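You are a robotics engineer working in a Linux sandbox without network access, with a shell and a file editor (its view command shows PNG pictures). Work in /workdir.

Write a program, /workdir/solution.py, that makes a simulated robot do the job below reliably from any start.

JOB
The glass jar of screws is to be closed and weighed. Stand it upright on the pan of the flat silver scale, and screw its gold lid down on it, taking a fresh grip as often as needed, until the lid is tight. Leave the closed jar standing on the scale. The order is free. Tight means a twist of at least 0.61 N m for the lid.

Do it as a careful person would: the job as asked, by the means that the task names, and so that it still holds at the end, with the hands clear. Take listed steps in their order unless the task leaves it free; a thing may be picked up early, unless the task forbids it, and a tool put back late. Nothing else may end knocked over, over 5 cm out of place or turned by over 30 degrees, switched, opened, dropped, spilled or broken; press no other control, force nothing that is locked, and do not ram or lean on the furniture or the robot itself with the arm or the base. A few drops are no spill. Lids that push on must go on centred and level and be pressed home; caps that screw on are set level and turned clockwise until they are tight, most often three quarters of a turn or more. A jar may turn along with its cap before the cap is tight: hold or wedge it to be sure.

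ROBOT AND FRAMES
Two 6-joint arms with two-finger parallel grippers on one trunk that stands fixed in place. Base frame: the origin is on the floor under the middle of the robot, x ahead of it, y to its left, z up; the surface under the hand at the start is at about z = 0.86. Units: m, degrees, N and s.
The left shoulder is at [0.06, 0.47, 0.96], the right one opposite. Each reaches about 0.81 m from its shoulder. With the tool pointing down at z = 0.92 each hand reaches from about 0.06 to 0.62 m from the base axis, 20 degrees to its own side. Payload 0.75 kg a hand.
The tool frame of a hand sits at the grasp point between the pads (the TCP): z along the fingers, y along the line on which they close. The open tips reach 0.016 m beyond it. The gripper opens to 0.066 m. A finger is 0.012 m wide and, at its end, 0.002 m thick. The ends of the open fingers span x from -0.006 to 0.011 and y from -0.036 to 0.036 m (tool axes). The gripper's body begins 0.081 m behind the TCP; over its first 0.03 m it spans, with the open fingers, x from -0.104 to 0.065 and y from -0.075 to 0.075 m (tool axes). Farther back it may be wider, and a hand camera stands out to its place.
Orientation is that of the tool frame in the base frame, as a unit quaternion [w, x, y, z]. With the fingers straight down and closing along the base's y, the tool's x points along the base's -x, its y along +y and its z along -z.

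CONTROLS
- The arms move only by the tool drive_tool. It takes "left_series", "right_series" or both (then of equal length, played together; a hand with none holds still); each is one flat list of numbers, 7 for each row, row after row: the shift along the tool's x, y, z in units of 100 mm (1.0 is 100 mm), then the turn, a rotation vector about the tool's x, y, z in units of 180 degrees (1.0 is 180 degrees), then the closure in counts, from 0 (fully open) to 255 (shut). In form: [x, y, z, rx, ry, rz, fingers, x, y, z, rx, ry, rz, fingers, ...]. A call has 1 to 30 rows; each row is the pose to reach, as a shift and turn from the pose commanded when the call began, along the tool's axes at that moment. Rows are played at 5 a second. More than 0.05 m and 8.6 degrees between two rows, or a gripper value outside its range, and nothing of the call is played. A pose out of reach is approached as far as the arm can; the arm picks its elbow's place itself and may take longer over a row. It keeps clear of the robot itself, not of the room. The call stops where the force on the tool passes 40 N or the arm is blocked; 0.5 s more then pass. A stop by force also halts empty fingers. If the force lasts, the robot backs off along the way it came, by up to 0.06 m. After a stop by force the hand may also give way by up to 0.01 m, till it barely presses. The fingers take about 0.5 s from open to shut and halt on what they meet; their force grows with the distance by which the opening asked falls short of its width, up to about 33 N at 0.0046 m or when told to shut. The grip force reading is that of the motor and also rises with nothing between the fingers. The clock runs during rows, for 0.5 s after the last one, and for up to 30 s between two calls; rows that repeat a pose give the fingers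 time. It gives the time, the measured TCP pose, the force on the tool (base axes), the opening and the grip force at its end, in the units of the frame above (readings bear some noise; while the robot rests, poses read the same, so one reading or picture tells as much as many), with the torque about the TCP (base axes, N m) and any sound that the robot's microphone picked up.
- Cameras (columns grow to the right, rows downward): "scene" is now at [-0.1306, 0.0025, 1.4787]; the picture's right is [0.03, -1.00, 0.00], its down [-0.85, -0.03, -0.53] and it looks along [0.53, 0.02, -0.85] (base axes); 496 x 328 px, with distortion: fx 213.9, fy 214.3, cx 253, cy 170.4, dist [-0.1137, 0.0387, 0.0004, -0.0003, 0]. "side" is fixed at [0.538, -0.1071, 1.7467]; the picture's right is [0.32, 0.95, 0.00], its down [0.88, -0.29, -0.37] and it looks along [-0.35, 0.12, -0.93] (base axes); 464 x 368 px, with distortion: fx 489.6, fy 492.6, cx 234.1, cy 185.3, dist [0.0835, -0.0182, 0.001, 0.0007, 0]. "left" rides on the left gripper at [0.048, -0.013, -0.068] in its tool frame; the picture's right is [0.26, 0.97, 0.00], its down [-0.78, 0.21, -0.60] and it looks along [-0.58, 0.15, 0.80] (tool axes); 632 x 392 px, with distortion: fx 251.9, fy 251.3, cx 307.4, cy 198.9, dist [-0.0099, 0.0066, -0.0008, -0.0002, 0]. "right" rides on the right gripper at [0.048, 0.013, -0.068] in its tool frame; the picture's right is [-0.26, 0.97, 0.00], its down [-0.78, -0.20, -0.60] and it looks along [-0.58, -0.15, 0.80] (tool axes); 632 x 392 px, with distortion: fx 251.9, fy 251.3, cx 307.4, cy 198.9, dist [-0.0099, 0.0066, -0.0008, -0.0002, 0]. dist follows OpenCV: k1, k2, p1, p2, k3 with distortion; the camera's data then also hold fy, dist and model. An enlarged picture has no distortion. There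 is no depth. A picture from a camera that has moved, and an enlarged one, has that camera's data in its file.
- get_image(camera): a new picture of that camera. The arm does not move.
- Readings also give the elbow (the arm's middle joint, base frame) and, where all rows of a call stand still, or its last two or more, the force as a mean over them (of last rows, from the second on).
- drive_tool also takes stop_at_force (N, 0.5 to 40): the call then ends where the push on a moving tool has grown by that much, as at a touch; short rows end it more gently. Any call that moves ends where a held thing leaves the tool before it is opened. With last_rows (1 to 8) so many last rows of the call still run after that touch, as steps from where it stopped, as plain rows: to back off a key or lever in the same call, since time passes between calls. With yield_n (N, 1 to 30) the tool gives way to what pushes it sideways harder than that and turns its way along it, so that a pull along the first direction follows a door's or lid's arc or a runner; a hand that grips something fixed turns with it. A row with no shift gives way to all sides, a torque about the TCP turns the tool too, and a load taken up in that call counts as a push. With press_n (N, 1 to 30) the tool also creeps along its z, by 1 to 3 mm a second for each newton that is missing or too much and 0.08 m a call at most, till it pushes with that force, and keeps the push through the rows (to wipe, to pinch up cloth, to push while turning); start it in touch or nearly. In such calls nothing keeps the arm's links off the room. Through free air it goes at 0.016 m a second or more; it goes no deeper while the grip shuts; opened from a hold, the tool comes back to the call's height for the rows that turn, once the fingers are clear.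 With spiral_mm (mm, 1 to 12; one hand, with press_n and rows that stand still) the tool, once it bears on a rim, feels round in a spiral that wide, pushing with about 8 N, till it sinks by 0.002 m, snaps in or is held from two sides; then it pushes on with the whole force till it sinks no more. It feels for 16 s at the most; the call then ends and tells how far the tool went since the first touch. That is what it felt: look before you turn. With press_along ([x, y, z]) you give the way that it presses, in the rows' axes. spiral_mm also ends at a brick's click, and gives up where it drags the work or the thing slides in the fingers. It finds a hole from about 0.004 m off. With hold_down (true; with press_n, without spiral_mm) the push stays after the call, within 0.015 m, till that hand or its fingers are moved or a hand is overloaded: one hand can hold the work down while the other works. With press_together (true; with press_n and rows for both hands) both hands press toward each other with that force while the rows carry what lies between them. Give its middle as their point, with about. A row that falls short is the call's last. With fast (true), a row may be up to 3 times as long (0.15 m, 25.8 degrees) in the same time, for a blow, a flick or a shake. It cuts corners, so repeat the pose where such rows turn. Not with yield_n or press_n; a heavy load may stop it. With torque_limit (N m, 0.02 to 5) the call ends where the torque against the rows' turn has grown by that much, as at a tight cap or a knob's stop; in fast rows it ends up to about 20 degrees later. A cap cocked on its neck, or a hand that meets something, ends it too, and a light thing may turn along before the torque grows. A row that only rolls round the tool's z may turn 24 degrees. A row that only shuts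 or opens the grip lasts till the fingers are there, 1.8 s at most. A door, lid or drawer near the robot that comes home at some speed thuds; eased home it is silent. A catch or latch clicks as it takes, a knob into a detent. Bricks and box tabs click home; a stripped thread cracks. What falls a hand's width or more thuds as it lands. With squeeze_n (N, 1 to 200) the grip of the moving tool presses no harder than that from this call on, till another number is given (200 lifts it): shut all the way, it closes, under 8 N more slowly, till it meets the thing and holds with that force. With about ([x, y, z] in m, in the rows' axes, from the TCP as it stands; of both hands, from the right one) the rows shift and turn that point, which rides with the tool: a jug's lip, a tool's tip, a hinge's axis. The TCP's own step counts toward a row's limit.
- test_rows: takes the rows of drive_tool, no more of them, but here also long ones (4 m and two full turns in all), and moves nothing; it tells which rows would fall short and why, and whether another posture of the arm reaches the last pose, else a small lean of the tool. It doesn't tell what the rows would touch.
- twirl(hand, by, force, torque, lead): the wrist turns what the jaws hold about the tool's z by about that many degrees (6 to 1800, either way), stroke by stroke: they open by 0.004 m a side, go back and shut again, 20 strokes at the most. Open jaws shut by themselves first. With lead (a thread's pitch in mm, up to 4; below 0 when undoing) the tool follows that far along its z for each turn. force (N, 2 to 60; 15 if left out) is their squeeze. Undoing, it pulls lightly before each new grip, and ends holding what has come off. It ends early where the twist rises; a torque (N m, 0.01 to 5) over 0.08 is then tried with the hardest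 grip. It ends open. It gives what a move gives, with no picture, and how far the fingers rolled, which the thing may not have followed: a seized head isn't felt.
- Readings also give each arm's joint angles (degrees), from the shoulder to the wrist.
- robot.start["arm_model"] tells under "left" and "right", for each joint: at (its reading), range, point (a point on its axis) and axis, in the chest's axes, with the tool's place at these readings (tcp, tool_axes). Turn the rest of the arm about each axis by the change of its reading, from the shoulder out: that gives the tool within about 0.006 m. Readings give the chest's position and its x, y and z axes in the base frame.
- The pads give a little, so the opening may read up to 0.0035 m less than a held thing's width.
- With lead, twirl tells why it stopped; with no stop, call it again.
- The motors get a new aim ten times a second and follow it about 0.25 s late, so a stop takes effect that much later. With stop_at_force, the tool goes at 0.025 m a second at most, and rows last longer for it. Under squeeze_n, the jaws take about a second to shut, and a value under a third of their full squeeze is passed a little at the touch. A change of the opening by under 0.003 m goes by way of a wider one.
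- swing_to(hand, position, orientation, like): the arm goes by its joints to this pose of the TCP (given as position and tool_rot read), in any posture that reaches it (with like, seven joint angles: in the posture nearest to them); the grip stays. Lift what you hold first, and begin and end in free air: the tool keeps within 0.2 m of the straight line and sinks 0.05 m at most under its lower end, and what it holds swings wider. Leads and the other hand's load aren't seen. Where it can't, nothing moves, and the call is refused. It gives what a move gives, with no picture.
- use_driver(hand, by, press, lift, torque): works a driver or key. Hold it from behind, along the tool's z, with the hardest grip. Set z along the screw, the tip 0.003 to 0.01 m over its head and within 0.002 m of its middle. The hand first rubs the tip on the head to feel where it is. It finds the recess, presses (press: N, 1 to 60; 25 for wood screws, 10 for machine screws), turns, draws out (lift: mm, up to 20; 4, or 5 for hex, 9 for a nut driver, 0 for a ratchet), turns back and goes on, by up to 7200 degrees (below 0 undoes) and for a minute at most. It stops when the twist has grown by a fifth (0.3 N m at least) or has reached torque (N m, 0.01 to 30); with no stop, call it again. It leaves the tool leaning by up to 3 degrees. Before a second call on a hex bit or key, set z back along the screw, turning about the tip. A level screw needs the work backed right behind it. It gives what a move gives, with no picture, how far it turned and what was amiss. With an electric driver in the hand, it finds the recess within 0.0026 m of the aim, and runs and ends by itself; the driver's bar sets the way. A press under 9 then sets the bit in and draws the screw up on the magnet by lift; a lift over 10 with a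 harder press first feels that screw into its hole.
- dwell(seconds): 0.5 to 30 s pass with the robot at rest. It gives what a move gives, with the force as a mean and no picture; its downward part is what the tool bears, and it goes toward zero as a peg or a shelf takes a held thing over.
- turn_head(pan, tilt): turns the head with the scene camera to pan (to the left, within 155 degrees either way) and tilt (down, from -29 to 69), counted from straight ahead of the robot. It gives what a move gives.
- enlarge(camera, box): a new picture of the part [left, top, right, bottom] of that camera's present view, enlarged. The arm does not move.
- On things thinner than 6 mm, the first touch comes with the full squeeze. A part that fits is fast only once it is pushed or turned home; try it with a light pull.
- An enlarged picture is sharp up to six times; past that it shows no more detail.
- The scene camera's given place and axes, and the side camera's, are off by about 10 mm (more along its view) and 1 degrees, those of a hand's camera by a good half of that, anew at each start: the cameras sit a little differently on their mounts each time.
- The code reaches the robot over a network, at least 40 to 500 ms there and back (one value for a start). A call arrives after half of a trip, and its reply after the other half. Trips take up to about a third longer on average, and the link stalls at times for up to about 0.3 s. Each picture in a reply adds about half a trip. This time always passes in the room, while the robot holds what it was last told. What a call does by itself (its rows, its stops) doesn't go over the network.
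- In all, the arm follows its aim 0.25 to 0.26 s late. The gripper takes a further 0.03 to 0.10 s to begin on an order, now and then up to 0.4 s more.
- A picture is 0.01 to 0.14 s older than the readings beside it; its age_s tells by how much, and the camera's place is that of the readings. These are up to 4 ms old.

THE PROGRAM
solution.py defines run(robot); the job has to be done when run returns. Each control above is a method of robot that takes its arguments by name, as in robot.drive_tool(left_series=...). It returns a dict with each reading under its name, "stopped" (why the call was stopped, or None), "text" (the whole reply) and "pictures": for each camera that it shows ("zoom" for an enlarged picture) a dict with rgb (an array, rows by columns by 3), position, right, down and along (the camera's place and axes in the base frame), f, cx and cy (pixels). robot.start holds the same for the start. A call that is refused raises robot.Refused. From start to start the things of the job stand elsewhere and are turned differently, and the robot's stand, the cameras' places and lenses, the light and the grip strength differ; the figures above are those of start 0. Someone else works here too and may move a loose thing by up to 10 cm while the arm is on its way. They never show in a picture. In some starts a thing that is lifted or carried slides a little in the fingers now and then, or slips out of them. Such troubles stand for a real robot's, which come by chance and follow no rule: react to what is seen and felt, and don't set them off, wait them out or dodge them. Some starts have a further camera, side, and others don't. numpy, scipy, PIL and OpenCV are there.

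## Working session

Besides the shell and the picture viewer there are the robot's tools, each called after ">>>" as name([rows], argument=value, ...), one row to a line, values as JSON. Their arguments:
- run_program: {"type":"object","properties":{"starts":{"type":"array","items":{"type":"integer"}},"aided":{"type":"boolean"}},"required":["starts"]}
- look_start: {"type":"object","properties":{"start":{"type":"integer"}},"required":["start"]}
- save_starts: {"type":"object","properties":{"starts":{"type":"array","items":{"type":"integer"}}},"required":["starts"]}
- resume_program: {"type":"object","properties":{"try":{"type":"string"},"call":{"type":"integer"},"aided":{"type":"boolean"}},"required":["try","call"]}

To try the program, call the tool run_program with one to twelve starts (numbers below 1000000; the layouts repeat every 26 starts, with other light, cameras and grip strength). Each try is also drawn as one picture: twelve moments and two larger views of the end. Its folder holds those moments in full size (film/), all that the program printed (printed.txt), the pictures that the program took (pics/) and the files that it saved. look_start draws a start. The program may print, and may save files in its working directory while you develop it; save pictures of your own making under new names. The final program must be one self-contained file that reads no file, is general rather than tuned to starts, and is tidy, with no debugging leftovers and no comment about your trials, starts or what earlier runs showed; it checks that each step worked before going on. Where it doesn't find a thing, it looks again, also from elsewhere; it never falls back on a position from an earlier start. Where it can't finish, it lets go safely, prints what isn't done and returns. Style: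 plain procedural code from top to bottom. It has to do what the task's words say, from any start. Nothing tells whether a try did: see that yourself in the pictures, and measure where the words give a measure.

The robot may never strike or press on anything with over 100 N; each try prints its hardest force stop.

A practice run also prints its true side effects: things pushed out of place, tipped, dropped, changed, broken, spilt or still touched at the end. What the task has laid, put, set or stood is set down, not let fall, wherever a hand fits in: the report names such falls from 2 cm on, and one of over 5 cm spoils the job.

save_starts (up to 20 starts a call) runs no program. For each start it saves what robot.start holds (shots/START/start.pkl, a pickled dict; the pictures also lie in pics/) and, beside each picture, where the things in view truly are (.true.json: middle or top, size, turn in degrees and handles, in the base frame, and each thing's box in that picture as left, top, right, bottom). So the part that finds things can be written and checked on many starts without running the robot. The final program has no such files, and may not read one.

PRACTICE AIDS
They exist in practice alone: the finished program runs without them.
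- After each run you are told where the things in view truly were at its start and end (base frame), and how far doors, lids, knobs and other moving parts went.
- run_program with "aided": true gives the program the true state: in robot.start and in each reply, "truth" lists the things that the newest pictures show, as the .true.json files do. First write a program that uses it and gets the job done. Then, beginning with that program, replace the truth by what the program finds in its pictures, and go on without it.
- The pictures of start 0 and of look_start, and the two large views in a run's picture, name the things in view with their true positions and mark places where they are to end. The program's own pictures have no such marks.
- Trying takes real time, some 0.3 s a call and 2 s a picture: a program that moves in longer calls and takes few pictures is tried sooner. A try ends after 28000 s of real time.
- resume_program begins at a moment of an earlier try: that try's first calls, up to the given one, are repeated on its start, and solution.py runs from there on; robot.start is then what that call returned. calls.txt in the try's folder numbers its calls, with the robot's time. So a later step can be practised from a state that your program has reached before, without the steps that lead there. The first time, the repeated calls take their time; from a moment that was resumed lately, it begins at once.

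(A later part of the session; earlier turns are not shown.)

```bash
cd /workdir/dev && ls && wc -l p*.py && cat p1.py
```

```text
__pycache__
a.png
an1.py
an2.py
an3.py
an4.py
an5.py
brief.sh
common.py
dbgkit.py
e1.py
e2.py
e3.py
e4.py
e5.py
ed.py
errs.py
fing.py
kin.py
lag.npy
lib0.py
lib1.py
mk.py
mont.py
moved.py
mv.sh
p1.py
p2.py
p3.py
p4.py
p5.py
pic.py
rd.py
sol.py
t1.py
txt.py
vis.py
  244 p1.py
  175 p2.py
  177 p3.py
  146 p4.py
  233 p5.py
   11 pic.py
  986 total
"""Close the jar of screws and stand it on the scale.

The left hand holds the jar on the bench from the side while the right hand screws the lid on
from above; then the left hand carries the jar to the pan. Each stage begins with a fresh look
at the bench, so a thing that was moved or that slipped is simply taken up where it now is.
Lengths are in metres and angles in degrees, except for joints and rotation vectors (radians).
"""
import cv2
import numpy as np
from scipy.ndimage import map_coordinates
from scipy.spatial.transform import Rotation

# The things. Shapes are cylinders: radius, top and bottom, counted from the thing's middle.
BENCH = 0.86
LID = (0.0255, 0.007, -0.007)
COLLAR = (0.0255, 0.001, -0.001)    # the gold ring under the jar's neck
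CAP = (0.0255, 0.007, -0.015)       # the lid on the jar, which looks one with the collar
LID_LYING = 0.0075                  # over what the lid lies on
COLLAR_HEIGHT = 0.077               # over the jar's foot, as are the next two
RIM_HEIGHT = 0.093
LID_CLOSED = 0.090
SCALE_HALF = np.array([0.11, 0.085])
SCALE_HEIGHT = 0.018
PAN = np.array([0.018, 0.0, 0.0])   # from the scale's middle, as are the next two
BUTTON = np.array([-0.086, -0.057, 0.0])
DISPLAY = np.array([-0.086, 0.0, 0.0])
TWIST_WANTED = 0.90                 # N m as the wrist reads it, its own friction included
TWIST_ENOUGH = 0.76

# The robot.
UP = np.array([0.0, 0.0, 1.0])
FINGERS_DOWN = np.diag([-1.0, 1.0, -1.0])
SHOULDER = {'left': np.array([0.06, 0.47, 0.96]), 'right': np.array([0.06, -0.47, 0.96])}
JOINTS = [0, 1, 3, 4, 5, 6]
WRIST_REACH = 0.585
WRIST_TO_TCP = 0.2
SIDE_TILT = 75                      # of the left hand, from straight down
SIDE_REACH = 0.76                   # of the left hand at that tilt
SIDE_APPROACH = [                   # its roll, its distance before the jar, its height, and how widely it then looks
    (-45, 0.1, 0.16, 0.07), (-45, 0.065, 0.14, 0.03), (0, 0.06, 0.085, 0.018), (0, 0.038, 0.088, 0.012),
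    (0, 0.017, 0.09, 0.008), (0, -0.004, 0.09, 0.008), (0, -0.004, 0.077, 0.006), (0, -0.004, 0, 0)]
TRAVEL = BENCH + 0.15
PADS = np.array([0.001, 0.0, 0.0115])   # where the middle of a held lid is, in tool axes
FINGER_EDGES = [((0.0080, 0.0025, 0.0145), (0.0122, 0.0109, -0.0055), 12),
                ((-0.0010, 0.0, 0.0160), (0.0070, 0.0, 0.0160), 8),
                ((-0.0146, 0.0034, -0.0195), (-0.0024, 0.0, 0.0145), 12)]
OPEN, SHUT = 0, 255


# ---------------------------------------------------------------- geometry

def check(condition, trouble):
    if not condition:
        raise RuntimeError(trouble)


def length(vector):
    return np.linalg.norm(vector, axis=-1)


def unit(vector):
    return vector / length(vector)[..., None]


def turn(vector):
    return Rotation.from_rotvec(vector).as_matrix()


def turn_of(matrix):
    return Rotation.from_matrix(matrix).as_rotvec()


def yawed(angle):
    return turn(UP * np.radians(angle))


def squared_up(matrix):
    left, _, right = np.linalg.svd(matrix)
    return left @ right


def bearing(vector):
    return np.degrees(np.arctan2(vector[1], vector[0]))


def slope(axis):
    return np.degrees(np.arccos(np.clip(axis[2], -1, 1)))


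def at_height(point, height):
    return np.array([point[0], point[1], height])


def arm_axes(hand, point):
    """Outward, sideways and up for the arm that reaches to the point."""
    return yawed(bearing(point - SHOULDER[hand]))


def from_shoulder(hand, angle, distance, height):
    return at_height(SHOULDER[hand] + distance * yawed(angle)[:, 0], height)


# ---------------------------------------------------------------- the arms

def forward(model, joints):
    """The tool's place, axes and Jacobian at these joint angles."""
    axes, origin, hinges = np.eye(3), UP * SHOULDER['left'], []
    for index, angle in zip(JOINTS, joints):
        axis, point = unit(np.array(model['axis'][index])), np.array(model['point'][index])
        hinges.append((axes @ axis, axes @ point + origin))
        step = turn(axis * (angle - np.radians(model['at'][index])))
        origin, axes = origin + axes @ (point - step @ point), axes @ step
    place = axes @ model['tcp'] + origin
    jacobian = np.array([np.r_[np.cross(axis, place - point), axis] for axis, point in hinges]).T
    return place, axes @ squared_up(np.transpose(model['tool_axes'])), jacobian


def inverse(model, place, axes, joints):
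    for _ in range(30):
        got_place, got_axes, jacobian = forward(model, joints)
        error = np.r_[place - got_place, turn_of(axes @ got_axes.T)]
        if np.abs(error).max() < 1e-5:
            break
        step = jacobian.T @ np.linalg.solve(jacobian @ jacobian.T + 1e-5 * np.eye(6), error)
        joints = joints + np.clip(step, -0.3, 0.3)
    return joints


def read_pose(bot, hand):
    reply = bot['reply']
    return np.array(reply[hand + '_position']), Rotation.from_quat(np.roll(reply[hand + '_tool_rot'], -1)).as_matrix()


def pose(bot, hand):
    """The tool's pose, put right by the lean that its camera has shown."""
    place, axes = read_pose(bot, hand)
    arm = arm_axes(hand, place)
    return place, arm @ bot['lean'][hand] @ arm.T @ axes


def opening(bot, hand):
    return bot['reply'][hand + '_gripper_width']


def sag_and_play(joints):
    """A joint moves only when its command leads by more than the play, to either side of the sag."""
    lever = np.sin(joints[1] + 0.2)
    return (np.radians([0, -0.8 - 1.05 * lever, -0.3, 0, -0.1, 0]),
            np.radians([0.11, 0.78 + 0.55 * lever, 0.4, 0.13, 0.24, 0.15]))


def read_joints(bot, hand):
    return inverse(bot['model'][hand], *read_pose(bot, hand), np.radians(bot['reply'][hand + '_joint angles'])[JOINTS])


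def feel_command(bot, hand):
    """The joint angles that the motors are pulling toward, told by their effort."""
    reply = bot['reply'] = bot['robot'].dwell(seconds=1.5)
    joints, force = read_joints(bot, hand), np.array(reply[hand + '_force'])
    _, axes, jacobian = forward(bot['model'][hand], joints)
    effort = jacobian.T @ np.r_[force, reply[hand + '_ft_torque'] - np.cross(WRIST_TO_TCP * axes[:, 2], force)]
    return joints - (effort - [0, 0.7, 0.2, 0, 0, 0]) * np.radians([0.25, 0.34, 0.2, 0.8, 0.5, 4.0])


def drive(bot, hand, rows, **options):
    """Play rows of shift (m) and turn (radians); returns why the call stopped, or None."""
    series = [np.r_[row[:3] * 10, row[3:] / np.pi, bot['closure'][hand]] for row in np.array(rows, float)]
    bot['reply'] = bot['robot'].drive_tool(**{hand + '_series': np.ravel(series).tolist()}, **options)
    if np.any(rows) or options or bot['reply']['stopped']:
        bot['command'][hand] = None
    return bot['reply']['stopped']


def command_joints(bot, hand, path):
    """Take the command along a path of joint angles that begins at the present command."""
    poses = [forward(bot['model'][hand], joints + sag_and_play(joints)[0])[:2] for joints in path + path[-1:]]
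    for first in range(0, len(poses) - 1, 30):
        start, start_axes = poses[first]
        stopped = drive(bot, hand, [np.r_[start_axes.T @ (place - start), turn_of(start_axes.T @ axes)]
                                    for place, axes in poses[first + 1:first + 31]])
        check(not stopped, f'the {hand} arm stopped: {stopped}')
    bot['command'][hand] = path[-1]


def relax(bot, hand, bear_down=0.0):
    """Take the strain out of the arm, so that it neither creeps nor springs when it lets go."""
    command = feel_command(bot, hand)
    say('relax', hand, np.degrees(command - read_joints(bot, hand)).round(2), v=1)  #D
    command_joints(bot, hand, list(np.linspace(command, read_joints(bot, hand) + np.radians([0, bear_down, 0, 0, 0, 0]), 3)))


def tilt_to_reach(hand, place):
    """The least outward tilt from straight down with which the tool gets to the place."""
    out, _, up = arm_axes(hand, place).T @ (place - SHOULDER[hand])
    tilts = np.radians(np.arange(0, 60, 0.5))
    wrist = np.hypot(out - WRIST_TO_TCP * np.sin(tilts), up + WRIST_TO_TCP * np.cos(tilts))
    return np.degrees(tilts[np.maximum(wrist, WRIST_REACH).argmin()])


def move(bot, hand, target, step=0.03):
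    """Go round the shoulder to the target, ending in the hand's stance (outward tilt, wrist spin)."""
    command = feel_command(bot, hand) if bot['command'][hand] is None else bot['command'][hand]
    place, axes = pose(bot, hand)
    tilt, spin = bot['stance'][hand]
    offsets = place - SHOULDER[hand], target - SHOULDER[hand]
    angles = Rotation.from_matrix(arm_axes(hand, place).T @ axes @ FINGERS_DOWN).as_euler('YXZ', degrees=True)
    start = np.r_[bearing(offsets[0]), length(offsets[0][:2]), place[2], angles]
    end = np.r_[bearing(offsets[1]), length(offsets[1][:2]), target[2], -max(tilt, tilt_to_reach(hand, target)), 0, -spin]
    count = int(max(1, length(target - place) / step, np.abs(end - start)[[0, 3, 4, 5]].sum() / 6)) + 1
    joints = before = read_joints(bot, hand)
    path, lead = [command], command - joints
    for knot in np.linspace(start, end, count + 1)[1:]:
        attitude = bot['lean'][hand].T @ Rotation.from_euler('YXZ', knot[3:], degrees=True).as_matrix() @ FINGERS_DOWN
        skew = bearing(attitude[:, 2]) if hand == 'left' else 0    # a nearly straight wrist can't bend sideways
        ahead = inverse(bot['model'][hand], from_shoulder(hand, *knot[:3]), yawed(knot[0] - skew) @ attitude, joints)
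        play = sag_and_play(ahead)[1]
        lead = np.clip(lead + 20 * (ahead - joints), np.minimum(lead, -play), np.maximum(lead, play))
        if len(path) == 1:
            path = list(np.linspace(command, joints + lead, 2 + int(np.abs(joints + lead - command).max() / 0.012)))
        joints = ahead
        path.append(joints + lead)
    command_joints(bot, hand, path)
    reached = read_joints(bot, hand)
    moved = np.abs(reached - before) > np.radians(0.25)
    bot['command'][hand] = reached + np.clip(np.where(moved, lead, path[-1] - reached), -play, play)
    miss = length((pose(bot, hand)[0] - target) * [1, 1, 0.6])
    say('  move', hand[0], target.round(3), 'err', ((pose(bot, hand)[0] - target) * 1000).round(1), 'q', np.round(bot['reply'][hand + '_joint angles'])[4:], v=1)  #D
    check(miss < 0.04, f'the {hand} hand did not get where it was sent')
    return miss


def settle(bot, hand, target, within=0.001, step=0.012):
    for _ in range(5):
        if move(bot, hand, target, step) < within:
            break


def set_fingers(bot, hand, closure):
    bot['closure'][hand] = closure
    drive(bot, hand, np.zeros((1, 6)))
    say('fingers', hand, closure, opening(bot, hand), bot['reply'][hand + '_grasp_force'], bot['reply']['stopped'] or '')  #D
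    return opening(bot, hand)
```

```bash
cd /workdir/dev && cat p2.py p3.py
```

```text
# ---------------------------------------------------------------- pictures

def project(view, points):
    local = (points - view['position']) @ view['axes']
    depth = np.maximum(local[..., 2], 0.005)
    x, y = local[..., 0] / depth, local[..., 1] / depth
    if 'dist' in view:
        k1, k2, p1, p2, k3 = view['dist']
        r = np.minimum(x * x + y * y, 3)
        gain = 1 + r * (k1 + r * (k2 + r * k3))
        x, y = x * gain + 2 * p1 * x * y + p2 * (r + 2 * x * x), y * gain + p1 * (r + 2 * y * y) + 2 * p2 * x * y
    return np.stack([view['cx'] + view['f'] * x, view['cy'] + view.get('fy', view['f']) * y], -1)


def pixels_per_metre(view, point):
    return view['f'] / max((point - view['position']) @ view['axes'][:, 2], 0.02)


def along_ray(view, point, height):
    """The point at this height that the camera sees in line with the given one."""
    ray = point - view['position']
    return view['position'] + ray * (height - view['position'][2]) / ray[2]


def sample(image, pixels):
    return map_coordinates(image, [pixels[..., 1], pixels[..., 0]], order=1, mode='nearest')


def greyness(view):
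    return cv2.GaussianBlur(view['rgb'].astype(np.float32).mean(2), (0, 0), 0.7)


def colour_cast(picture):
    colours = picture['rgb'].reshape(-1, 3).astype(float)
    plain = colours[(colours.min(1) > 50) & (colours.max(1) < np.minimum(245, 1.5 * colours.min(1)))]
    return np.median(plain / plain.mean(1, keepdims=True), 0) if len(plain) else np.ones(3)


def goldness(picture, cast):
    rgb = cv2.GaussianBlur(picture['rgb'].astype(np.float32), (0, 0), 0.8) / np.float32(cast)
    return (np.minimum(rgb[..., 0], rgb[..., 1] * 1.15) - rgb[..., 2]) / (rgb.mean(2) + 100)


def find_edges(image, pixels, normals, reach):
    """Where the image rises most along each normal, and by how much."""
    offsets = np.arange(-reach - 1, reach + 1.1, 0.25)
    profiles = sample(image, pixels[:, None] + offsets[None, :, None] * normals[:, None])
    rises = profiles[:, 8:] - profiles[:, :-8]
    best = rises.argmax(1)
    return pixels + offsets[best + 4][:, None] * normals, rises.max(1) * ((best > 0) & (best < rises.shape[1] - 1))


def pull_to_edges(draw, values, spreads, edges, normals, weights, tolerance):
    """Robust least squares: the values, expected near zero, with which draw(values) lies on the edges."""
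    for _ in range(4):
        pixels = draw(values)
        misses = ((pixels - edges) * normals).sum(1)
        jacobian = np.array([((draw(values + nudge) - pixels) * normals).sum(1) for nudge in np.eye(6) * 1e-5]).T / 1e-5
        weighted = jacobian.T * weights / (1 + (misses / tolerance) ** 2)
        values = values - np.linalg.solve(weighted @ jacobian + np.diag(spreads ** -2), weighted @ misses + values / spreads ** 2)
    return values, np.abs(((draw(values) - edges) * normals).sum(1))


def camera_mount(picture, hand, width):
    """The hand camera's place and axes in the tool frame, fitted to the outline of the fingers."""
    side = 1 if hand == 'left' else -1
    axes = squared_up([[0.256 * side, -0.7756, -0.577], [0.9667, 0.2053 * side, 0.153 * side], [0, -0.5969, 0.8023]])
    place = np.array([0.0475, -0.0126 * side, -0.0678])
    view = dict(picture, position=place, axes=axes)
    points, tangents = [], []
    for finger in (-1, 1):
        for first, last, count in FINGER_EDGES:
            edge = (np.linspace(first, last, count) + [0, width / 2, 0]) * [1, finger, 1]
            points += list(edge)
            tangents += [(edge[-1] - edge[0]) * finger / 100] * count
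    points = np.array(points)
    normals = unit(project(view, points + tangents) - project(view, points))[:, ::-1] * [1, -1]
    grey = greyness(view)
    soft = cv2.GaussianBlur(np.clip(grey, 35, 75), (0, 0), 1.5)
    shifts = np.mgrid[-12:13, -12:13, -24:25:2].reshape(3, -1).T * 0.001 @ axes.T
    pixels = project(view, points - shifts[:, None])
    contrast = (sample(soft, pixels + 3 * normals) - sample(soft, pixels - 3 * normals)).sum(1)
    values = np.r_[shifts[contrast.argmax()], 0, 0, 0]

    def draw(values):
        return project(dict(view, position=place + values[:3], axes=axes @ turn(values[3:])), points)

    for reach in (5, 3, 2):
        edges, rises = find_edges(grey, draw(values), normals, reach)
        values, misses = pull_to_edges(draw, values, np.full(6, 0.02), edges, normals, rises > 15, reach / 5)
    say('mount', hand, (values[:3] * 1000).round(1), np.degrees(values[3:]).round(1), np.mean((rises > 15) & (misses < 0.6)))  #D
    check(np.mean((rises > 15) & (misses < 0.6)) > 0.6, f'the {hand} camera does not show its fingers')
    return place + values[:3], axes @ turn(values[3:])


def close_up(bot, camera, point, radius):
    """An enlarged picture of what lies round the point, with its camera's pose and its goldness."""
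    whole = bot['pictures'][camera]
    if camera in SHOULDER:
        place, axes = pose(bot, camera)
        mount_place, mount_axes = bot['mount'][camera]
        where = {'position': place + axes @ mount_place, 'axes': axes @ mount_axes}
    else:
        where = {'position': np.array(whole['position']), 'axes': np.c_[whole['right'], whole['down'], whole['along']]}
    whole = dict(whole, **where)
    size = np.array(whole['rgb'].shape[1::-1])
    half = min(radius * pixels_per_metre(whole, point), size[1] / 2)
    middle = np.clip(project(whole, point), half, size - half)
    box = np.r_[middle - half, middle + half].astype(int).tolist()
    picture = bot['robot'].enlarge(camera=camera, box=box)['pictures']['zoom']
    return dict(picture, gold=goldness(picture, bot['cast'][camera]), **where)


def outline(view, middle, axis, shape, count):
    """Points on a cylinder's outline as the camera sees it (from its middle), and their outward normals."""
    across = unit(np.cross(axis, [0.3, 0.9, 0.1]))
    angles = np.linspace(0, 2 * np.pi, 120, endpoint=False)[:, None]
    circle = shape[0] * (np.cos(angles) * across + np.sin(angles) * np.cross(axis, across))
    points = np.vstack([circle + axis * shape[1], circle + axis * shape[2]])
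    pixels = project(view, middle + points)
    hull = cv2.convexHull(pixels.astype(np.float32), returnPoints=False)[:, 0]
    hull = np.r_[hull, hull[0]]
    sides = np.diff(pixels[hull], axis=0)
    run_up = np.r_[0, np.cumsum(length(sides))]
    marks = np.linspace(0, run_up[-1], count, endpoint=False)
    normals = unit(sides[np.searchsorted(run_up, marks, 'right') - 1])[:, ::-1] * [1, -1]
    return np.array([np.interp(marks, run_up, column) for column in points[hull].T]).T, normals


def seek_gold(view, guess, shape, span, depth):
    """The place near the guess where an upright gold cylinder suits the picture best."""
    points, normals = outline(view, guess, UP, shape, 40)
    ray = unit(guess - view['position'])
    across = unit(np.cross(ray, view['axes'][:, 1]))
    step, height, depth = np.clip(span / 20, 0.001, 0.0022), min(span, 0.05), min(depth, 0.05)
    grid = np.mgrid[-span:span + 1e-6:step, -height:height + 1e-6:step, -depth:depth + 1e-6:4 * step]
    places = guess + grid.reshape(3, -1).T @ [across, np.cross(ray, across), ray]
    pixels = project(view, places[:, None] + points)
    gap = normals * max(1.5, step * pixels_per_metre(view, guess))
    contrast = sample(view['gold'], pixels - gap) - sample(view['gold'], pixels + gap)
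    return places[np.clip(contrast, -0.08, 0.08).mean(1).argmax()]


def fit_gold(view, guess, shape, lean, rise=0.05):
    """Fit a cylinder to the gold outline: its middle, its axis and the share of the outline that was seen.

    lean and rise say how far it may be off upright and off the guessed height. A cap may also be longer or shorter.
    """
    values, spreads = np.zeros(6), np.array([0.05, 0.05, rise, lean, lean, 0.001 if shape == CAP else 1e-6])

    def draw(values):
        stretched = points - np.outer((shape[1] - points[:, 2]) / (shape[1] - shape[2]), UP * values[5])
        return project(view, guess + values[:3] + stretched @ turn(np.r_[values[3:5], 0]).T)

    for reach in (0.003, 0.002, 0.0015, 0.001, 0.001):
        axes = turn(np.r_[values[3:5], 0])
        points, normals = outline(view, guess + values[:3], axes[:, 2], shape, 90)
        points = points @ axes
        reach = max(2, reach * pixels_per_metre(view, guess))
        edges, rises = find_edges(-view['gold'], draw(values), normals, reach)
        weights = np.clip(rises / 0.05 - 0.4, 0, 1)
        values, misses = pull_to_edges(draw, values, spreads, edges, normals, weights, reach / 5)
    seen = (weights > 0.3) & (misses < reach / 2)
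    dbg(view, draw(values), seen, '%.1f' % (values[5] * 1000) if shape == CAP else '')  #D
    return guess + values[:3], turn(np.r_[values[3:5], 0])[:, 2], seen.mean()


def find_outline(view, guess, shape, span, lean):
    """The best fit near the guess. A poor fit is taken as a better guess to try again from."""
    fits = [fit_gold(view, seek_gold(view, guess, shape, span, max(span, 0.008)), shape, lean)]
    while fits[-1][2] < 0.75 and len(fits) < 3:
        fits.append(fit_gold(view, seek_gold(view, fits[-1][0], shape, 0.008, 0.024), shape, lean))
    return max(fits, key=lambda fit: fit[2])


# ---------------------------------------------------------------- finding the things

def level_grid(middle, cell):
    """A level patch of points round the middle, to see a picture as if from straight above."""
    x, y = np.mgrid[-0.25:0.25:cell, -0.27:0.27:cell]
    return middle + np.stack([x, y, np.zeros_like(x)], -1)


def round_about(plan, radius):
    """For each cell of the plan, its values on a circle of that many cells."""
    angles = np.linspace(0, 2 * np.pi, 24, endpoint=False)
    shifts = np.rint(radius * np.c_[np.cos(angles), np.sin(angles)]).astype(int)
    return np.array([np.roll(plan, shift, (0, 1)) for shift in shifts])


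def peaks(score, grid, least, count):
    score, found = cv2.GaussianBlur(score, (0, 0), 1), []
    while len(found) < count and score.max() > least:
        found.append(grid[np.unravel_index(score.argmax(), score.shape)])
        score[length(grid - found[-1]) < 0.03] = 0
    return found


def rectangle(half):
    """Points along the sides of a level rectangle, and their outward normals."""
    normals = np.repeat([[1, 0, 0], [0, 1, 0], [-1, 0, 0], [0, -1, 0]], 10, 0)
    along = np.cross(UP, normals) * np.tile(np.linspace(-0.8, 0.8, 10), 4)[:, None]
    return (normals + along) * np.r_[half, 0], normals


def find_scale(view, middle):
    """The middle of the scale's top and its axes, from its dark button, its display and its rim; or None."""
    shade = np.log(greyness(view) + 10)
    grid = level_grid(at_height(middle, BENCH + SCALE_HEIGHT), 0.0015)
    plan = sample(shade, project(view, grid))
    darkness = np.clip(round_about(plan, 9.5) - round_about(plan, 5), -0.5, 0.5).mean(0) / 0.5
    display, display_out = rectangle([0.012, 0.030])
    rim, rim_out = rectangle(SCALE_HALF)
    rim = rim[:, None] + rim_out[:, None] * np.arange(-0.006, 0.0061, 0.0015)[:, None]
    best, found = 0.6, None
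    for button in peaks(darkness, grid, 0.6, 6):
        for angle in range(0, 360, 2):
            axes = yawed(angle)
            centre = button - axes @ BUTTON
            outside, inside, across = (sample(shade, project(view, centre + points @ axes.T)) for points in
                                       (DISPLAY + display + 0.003 * display_out, DISPLAY + display - 0.003 * display_out, rim))
            score = (0.7 * np.clip((outside - inside) / 0.15, -1, 1).mean()
                     + 0.3 * np.clip(np.abs(np.diff(across)).max(1) / 0.08, 0, 1).mean())
            if score > best:
                best, found = score, (centre, axes)
    say('scale', found and (found[0].round(3), round(bearing(found[1][:, 0]))), round(best, 2))  #D
    return found


def off_scale(scale, points):
    """How far the points lie outside the scale's outline (below zero inside it)."""
    beyond = np.abs(((points - scale[0]) @ scale[1])[..., :2]) - SCALE_HALF
    return length(np.maximum(beyond, 0)) + np.minimum(beyond.max(-1), 0)


def find_gold(bot, camera, view, middle, scale):
    """The round gold things in the view, as (share of the outline seen, name, the place of their foot)."""
    grid = level_grid(at_height(middle, BENCH + 0.05), 0.0015)
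    plan = sample(view['gold'], project(view, grid))
    roundness = np.clip(round_about(cv2.dilate(plan, np.ones((4, 4))), 16) - round_about(plan, 27) - 0.04, 0, 0.06)
    found = []
    for spot in peaks(roundness.mean(0) / 0.06, grid, 0.5, 4):
        near, options = close_up(bot, camera, spot, 0.06), []
        for name, shape, height in (('lid', LID, LID_LYING), ('open jar', COLLAR, COLLAR_HEIGHT), ('capped jar', CAP, LID_CLOSED)):
            ground = BENCH
            if scale and off_scale(scale, along_ray(near, spot, BENCH + SCALE_HEIGHT + height)) < 0:
                ground += SCALE_HEIGHT
            guess = seek_gold(near, along_ray(near, spot, ground + height), shape, 0.014, 0.008)
            place, _, seen = fit_gold(near, guess, shape, 0.003)
            say('   ', name, place.round(3), round(seen, 2), v=1)  #D
            if abs(place[2] - ground - height) < 0.038:
                options.append((seen, name, at_height(along_ray(near, place, ground + height), ground)))
        found += sorted(options, key=lambda option: option[0] - 0.2 * (option[1] == 'open jar'))[-1:]
    return [option for option in found if option[0] > 0.55]


def bare_bench(view, middle, foot):
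    """Points on the bench, and how far each is from its edge and from all but the thing that stands at foot."""
    cell = 0.005
    grid = level_grid(at_height(middle, BENCH), cell)
    pixels = project(view, grid)
    plan = np.log(sample(cv2.medianBlur(view['rgb'], 5).mean(2), pixels) + 10)
    bare = (cv2.morphologyEx(plan, cv2.MORPH_GRADIENT, np.ones((2, 2))) < 0.15) & (plan > np.median(plan) - 0.6)
    bare &= ((pixels > 0) & (pixels < view['rgb'].shape[1::-1])).all(-1)
    for hidden in np.linspace(foot, along_ray(view, foot + UP * COLLAR_HEIGHT, foot[2]), 8):
        bare |= length((grid - hidden)[..., :2]) < 0.04
    parts = cv2.connectedComponents(bare.astype(np.uint8), connectivity=4)[1]
    bench = np.pad(parts == np.bincount(parts[bare]).argmax(), 1).astype(np.uint8)
    room = cv2.distanceTransform(bench, cv2.DIST_L2, 5)[1:-1, 1:-1] * cell
    keep('room', np.hstack([np.exp(plan), np.minimum(room, 0.06) * 4000])[::-1, ::-1])  #D
    return grid.reshape(-1, 3), room.ravel()


def viewpoints(bot):
    """Bring the cameras to bear one after another; yields a camera and the patch of bench to look at."""
    patches = [np.array([x, y, BENCH + 0.03]) for x, y in ((0.39, 0.12), (0.39, -0.14), (0.39, -0.33), (0.58, -0.1))]
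    for pan, tilt in ((0, 50), (-15, 42)):
        bot['reply'] = bot['robot'].turn_head(pan=pan, tilt=tilt)
        bot['pictures']['scene'] = bot['robot'].get_image(camera='scene')['pictures']['scene']
        yield from (('scene', patch) for patch in patches)
    if 'side' in bot['pictures']:
        yield from (('side', patch) for patch in patches)
    for angle in (20, 55):
        bot['stance']['right'] = (0, 0)
        move(bot, 'right', from_shoulder('right', angle, 0.3, BENCH + 0.27))
        yield 'right', from_shoulder('right', angle, 0.5, BENCH + 0.03)


def survey(bot):
    """Find the scale, the jar and the lid, looking from more and more places until all are seen."""
    scene = {'scale': None, 'jar': None, 'lid': None, 'capped': False, 'reach': bot['reach']}
    surest = {'jar': 0, 'lid': 0}
    for camera, patch in viewpoints(bot):
        view = close_up(bot, camera, patch, 0.18)
        scene['scale'] = scene['scale'] or find_scale(view, patch)
        for seen, name, foot in find_gold(bot, camera, view, patch, scene['scale']):
            thing = name.split()[-1]
            say('found', camera, name, foot.round(3), round(seen, 2))  #D
            if seen > surest[thing] - 0.05:
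                surest[thing], scene[thing] = seen, foot
                scene['room', thing] = bare_bench(view, patch, foot)
                if thing == 'jar':
                    scene['capped'] = name == 'capped jar'
        if patch[1] < 0 and scene['scale'] and surest['jar'] > 0.75 and (scene['capped'] or surest['lid'] > 0.75):
            break
    tr()  #D
    check(scene['scale'], 'the scale is not to be seen')
    check(surest['jar'], 'the jar is not to be seen standing')
    check(scene['capped'] or surest['lid'], 'the lid is not to be seen')
    return scene


def look(bot, hand, guess, shape, span, level=False, least=0.45):
    """The middle of an upright thing near the hand. With level, its axis also tells how the hand leans."""
    view = close_up(bot, hand, guess, 0.032 + span)
    rec(view, hand, guess, shape, span)  #D
    middle, axis, seen = find_outline(view, guess, shape, span, 0.1 if shape == COLLAR or hand == 'left' else 0.004)
    say('look', hand[0], middle.round(4), np.degrees(axis[:2]).round(1), 'seen %.2f' % seen, 'rel', ((middle - pose(bot, hand)[0]) * 1000).round(1))  #D
    check(seen > least, f'the {hand} hand does not find the {"lid" if shape == LID else "jar"} where it was')
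    if level and seen > 0.7 and slope(axis) < 17:
        place, arm = pose(bot, hand)[0], arm_axes(hand, middle)
        righting = turn(np.cross(axis, UP))
        bot['lean'][hand] = arm.T @ righting @ arm @ bot['lean'][hand]
        middle = place + righting @ (middle - place)
    return middle


def look_at_held_lid(bot, offset):
    """The middle of the lid between the right fingers (in tool axes), and its axis."""
    place, axes = pose(bot, 'right')
    view = close_up(bot, 'right', place + axes @ offset, 0.04)
    guess = seek_gold(view, place + axes @ offset, LID, 0.008, 0.008)
    middle, axis, seen = fit_gold(view, guess, LID, 0.1)
    say('held lid', (axes.T @ (middle - place) * 1000).round(1), 'at', middle.round(4), np.degrees(axis[:2]).round(1), 'seen %.2f' % seen, opening(bot, 'right'))  #D
    check(seen > 0.4 and opening(bot, 'right') > 0.04, 'the lid has left the hand')
    return axes.T @ (middle - place), axis


def look_past_lid(bot, guess, offset, span):
    """The middle of the collar, whose height is known, from the part that the held lid leaves in view."""
    place, axes = pose(bot, 'right')
    view = close_up(bot, 'right', guess, 0.032 + span)
    lid = place + axes @ offset
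    cover = project(view, lid + outline(view, lid, UP, np.add(LID, (0.002, 0.002, -0.003)), 60)[0])
    cv2.fillConvexPoly(view['gold'], cover.astype(np.int32), 0)
    middle = along_ray(view, seek_gold(view, guess, COLLAR, span, 0), guess[2])
    middle, _, seen = fit_gold(view, middle, COLLAR, 0.002, 0.0002)
    say('past lid', middle.round(4), 'seen %.2f' % seen)  #D
    check(seen > 0.25, 'the right hand does not find the jar where it was')
    return at_height(middle, guess[2])
```

```bash
cd /workdir/dev && cat p4.py
```

```text
# ---------------------------------------------------------------- where to work

def camera_margin(scale, points):
    """How far the low camera of the left hand keeps from the scale while that hand holds a jar at the points."""
    return off_scale(scale, points - 0.105 * unit((points - SHOULDER['left']) * [1, 1, 0])) - 0.03


def working_margin(scene, thing, points):
    """By how much the points suit as the place of the jar or of the lid: in reach and with room for the hands."""
    left, right = (length((points - SHOULDER[hand])[..., :2]) for hand in ('left', 'right'))
    if thing == 'lid':
        return np.min([0.57 - right, right - 0.22, length((points - scene['jar'])[..., :2]) - 0.055], 0)
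    margins = [0.52 - right, right - 0.25, scene['reach'] - left, left - 0.5, camera_margin(scene['scale'], points)]
    if not scene['capped']:
        margins.append(length((points - scene['lid'])[..., :2]) - 0.065)
    return np.min(margins, 0)


def choose_place(scene, thing):
    """The bare place on the bench that suits the thing, not far from where it is."""
    points, room = scene['room', thing]
    margin = np.min([working_margin(scene, thing, points), room - 0.025, off_scale(scene['scale'], points) - 0.04], 0)
    best = (np.minimum(margin, 0.04) - 0.03 * length(points - scene[thing])).argmax()
    say('place for', thing, points[best].round(3), 'margin %.3f room %.3f' % (margin[best], room[best]))  #D
    check(margin[best] > 0.008, f'there is no free place for the {thing}')
    return points[best]


# ---------------------------------------------------------------- handling

def rest_place(hand):
    return from_shoulder(hand, -20, 0.4, BENCH + 0.17) if hand == 'left' else from_shoulder(hand, 5, 0.25, BENCH + 0.24)


def set_down(bot, hand, target):
    """Lower what the hand holds until it bears, which should be with the tool at about the target."""
    move(bot, hand, at_height(target, min(pose(bot, hand)[0][2], target[2] + 0.012)), 0.012)
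    stalls = 0
    for _ in range(16):
        before = pose(bot, hand)[0][2]
        if stalls == 2 or before < target[2] - 0.025:
            break
        move(bot, hand, at_height(target, before - 0.005), 0.002)
        say('   lower', ((pose(bot, hand)[0] - target) * 1000).round(1))  #D
        stalls = stalls + 1 if before - pose(bot, hand)[0][2] < 0.002 else 0
    bot['put down at'][hand] = None


def withdraw(bot, hand):
    """Put down whatever the hand has lifted, let go, and go to its resting place."""
    spot, place = bot['put down at'][hand], pose(bot, hand)[0]
    if spot is not None and opening(bot, hand) > 0.03:
        if length((spot - place)[:2]) > 0.01:
            move(bot, hand, at_height(spot, max(place[2], spot[2] + 0.015)))
        set_down(bot, hand, spot)
    bot['put down at'][hand] = None
    if bot['closure'][hand] != OPEN and opening(bot, hand) > 0.001:
        relax(bot, hand)
        set_fingers(bot, hand, OPEN)
    if length(pose(bot, hand)[0] - rest_place(hand)) > 0.03:
        go_to_rest(bot, hand)
    if bot['closure'][hand] != OPEN:
        set_fingers(bot, hand, OPEN)


def go_to_rest(bot, hand):
    place = pose(bot, hand)[0]
    if hand == 'left':
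        back = -arm_axes(hand, place)[:, 0]
        move(bot, hand, place + 0.03 * back + 0.035 * UP, 0.008)
        move(bot, hand, at_height(place + 0.09 * back, place[2] + 0.05))
        move(bot, hand, from_shoulder(hand, bearing(-back), 0.38, TRAVEL))
        bot['stance'][hand] = (SIDE_TILT, 0)
    else:
        if place[2] < TRAVEL:
            move(bot, hand, place + 0.025 * UP, 0.008)
            move(bot, hand, at_height(place, TRAVEL + 0.02))
        move(bot, hand, from_shoulder(hand, bearing(place - SHOULDER[hand]) - 10, 0.28, TRAVEL + 0.05))
        bot['stance'][hand] = (0, 0)
    move(bot, hand, rest_place(hand))


def withdraw_both(bot):
    """The right hand leaves first, unless it needs the left out of the way to put the lid back."""
    for hand in ('right', 'left') if bot['put down at']['right'] is None else ('left', 'right'):
        withdraw(bot, hand)


def take_from_above(bot, middle, shape, spin, tilt=0):
    """Grip the lid, or the jar's neck, with the right hand. Returns the thing's middle as that hand sees it."""
    bot['stance']['right'] = (tilt, spin)
    move(bot, 'right', at_height(middle, max(TRAVEL, middle[2] + 0.08)))
    height, middle = middle[2], look(bot, 'right', middle, shape, 0.05)
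    check(abs(middle[2] - height) < 0.035, 'something else stands where the right hand was to grip')
    for gap, span in ((0.05, 0.015), (0.02, 0.008), (0, 0.006), (0, 0)):
        pads = pose(bot, 'right')[1] @ PADS
        target = middle - pads + UP * (gap + (0.009 if shape == COLLAR else 0))
        if length(target - pose(bot, 'right')[0]) > 0.001:
            settle(bot, 'right', target, 0.001 + gap / 12)
        if span:
            middle = look(bot, 'right', middle, shape, span, level=shape == COLLAR and gap > 0)
    width = set_fingers(bot, 'right', SHUT)
    tr()  #D
    check(0.038 < width < 0.054, 'the right hand closed on nothing that fits')
    bot['put down at']['right'] = pose(bot, 'right')[0]
    return middle


def bring_nearer(bot, scene, thing):
    """Move the jar or the lid, low over the bench, to where the hands can work with it."""
    foot, goal = scene[thing], choose_place(scene, thing)
    shape, height = (LID, LID_LYING) if thing == 'lid' else (CAP, LID_CLOSED) if scene['capped'] else (COLLAR, COLLAR_HEIGHT)
    way = np.linspace(foot, goal, 20)
    other = scene['jar' if thing == 'lid' else 'lid']
    lift = 0.016 if off_scale(scene['scale'], way).min() > 0.045 else 0.036
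    if not scene['capped'] and length((way - other)[:, :2]).min() < (0.075 if thing == 'jar' else 0.14):
        lift = 0.036 if thing == 'jar' else 0.115
    tilt = tilt_to_reach('right', foot + UP * (height + 0.04) + 0.015 * arm_axes('right', foot)[:, 0])
    take_from_above(bot, foot + UP * height, shape, 0, tilt)
    start = pose(bot, 'right')[0]
    settle(bot, 'right', start + UP * lift, 0.004)
    move(bot, 'right', at_height(start + goal - foot, start[2] + lift), 0.015)
    set_down(bot, 'right', start + goal - foot)


def hold_jar(bot, foot, capped, grip_height=0.056):
    """Grip the jar from the side with the left hand, coming down past its narrower top. Returns that top."""
    shape, height = (CAP, LID_CLOSED) if capped else (COLLAR, COLLAR_HEIGHT)
    top = foot + UP * height
    move(bot, 'left', from_shoulder('left', bearing(top - SHOULDER['left']), 0.35, TRAVEL + 0.01))
    for roll, back, over_foot, span in SIDE_APPROACH:
        bot['stance']['left'] = (SIDE_TILT, roll)
        target = top - arm_axes('left', top)[:, 0] * back + UP * (max(over_foot, grip_height) - height)
        settle(bot, 'left', target, 0.0015 + back / 20, 0.008 + back / 5)
        if span:
            top = look(bot, 'left', top, shape, span, level=span < 0.05)
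        if back < 0.05 and length((top - SHOULDER['left'])[:2]) > SIDE_REACH:
            bot['reach'] = min(bot['reach'], length((foot - SHOULDER['left'])[:2]) - 0.02)
            check(False, 'the jar is too far for the left hand')
    width = set_fingers(bot, 'left', SHUT)
    tr()  #D
    check((0.052 if grip_height < COLLAR_HEIGHT else 0.043) < width < 0.063, 'the left hand did not get hold of the jar')
    relax(bot, 'left', 0.5)
    return top
```

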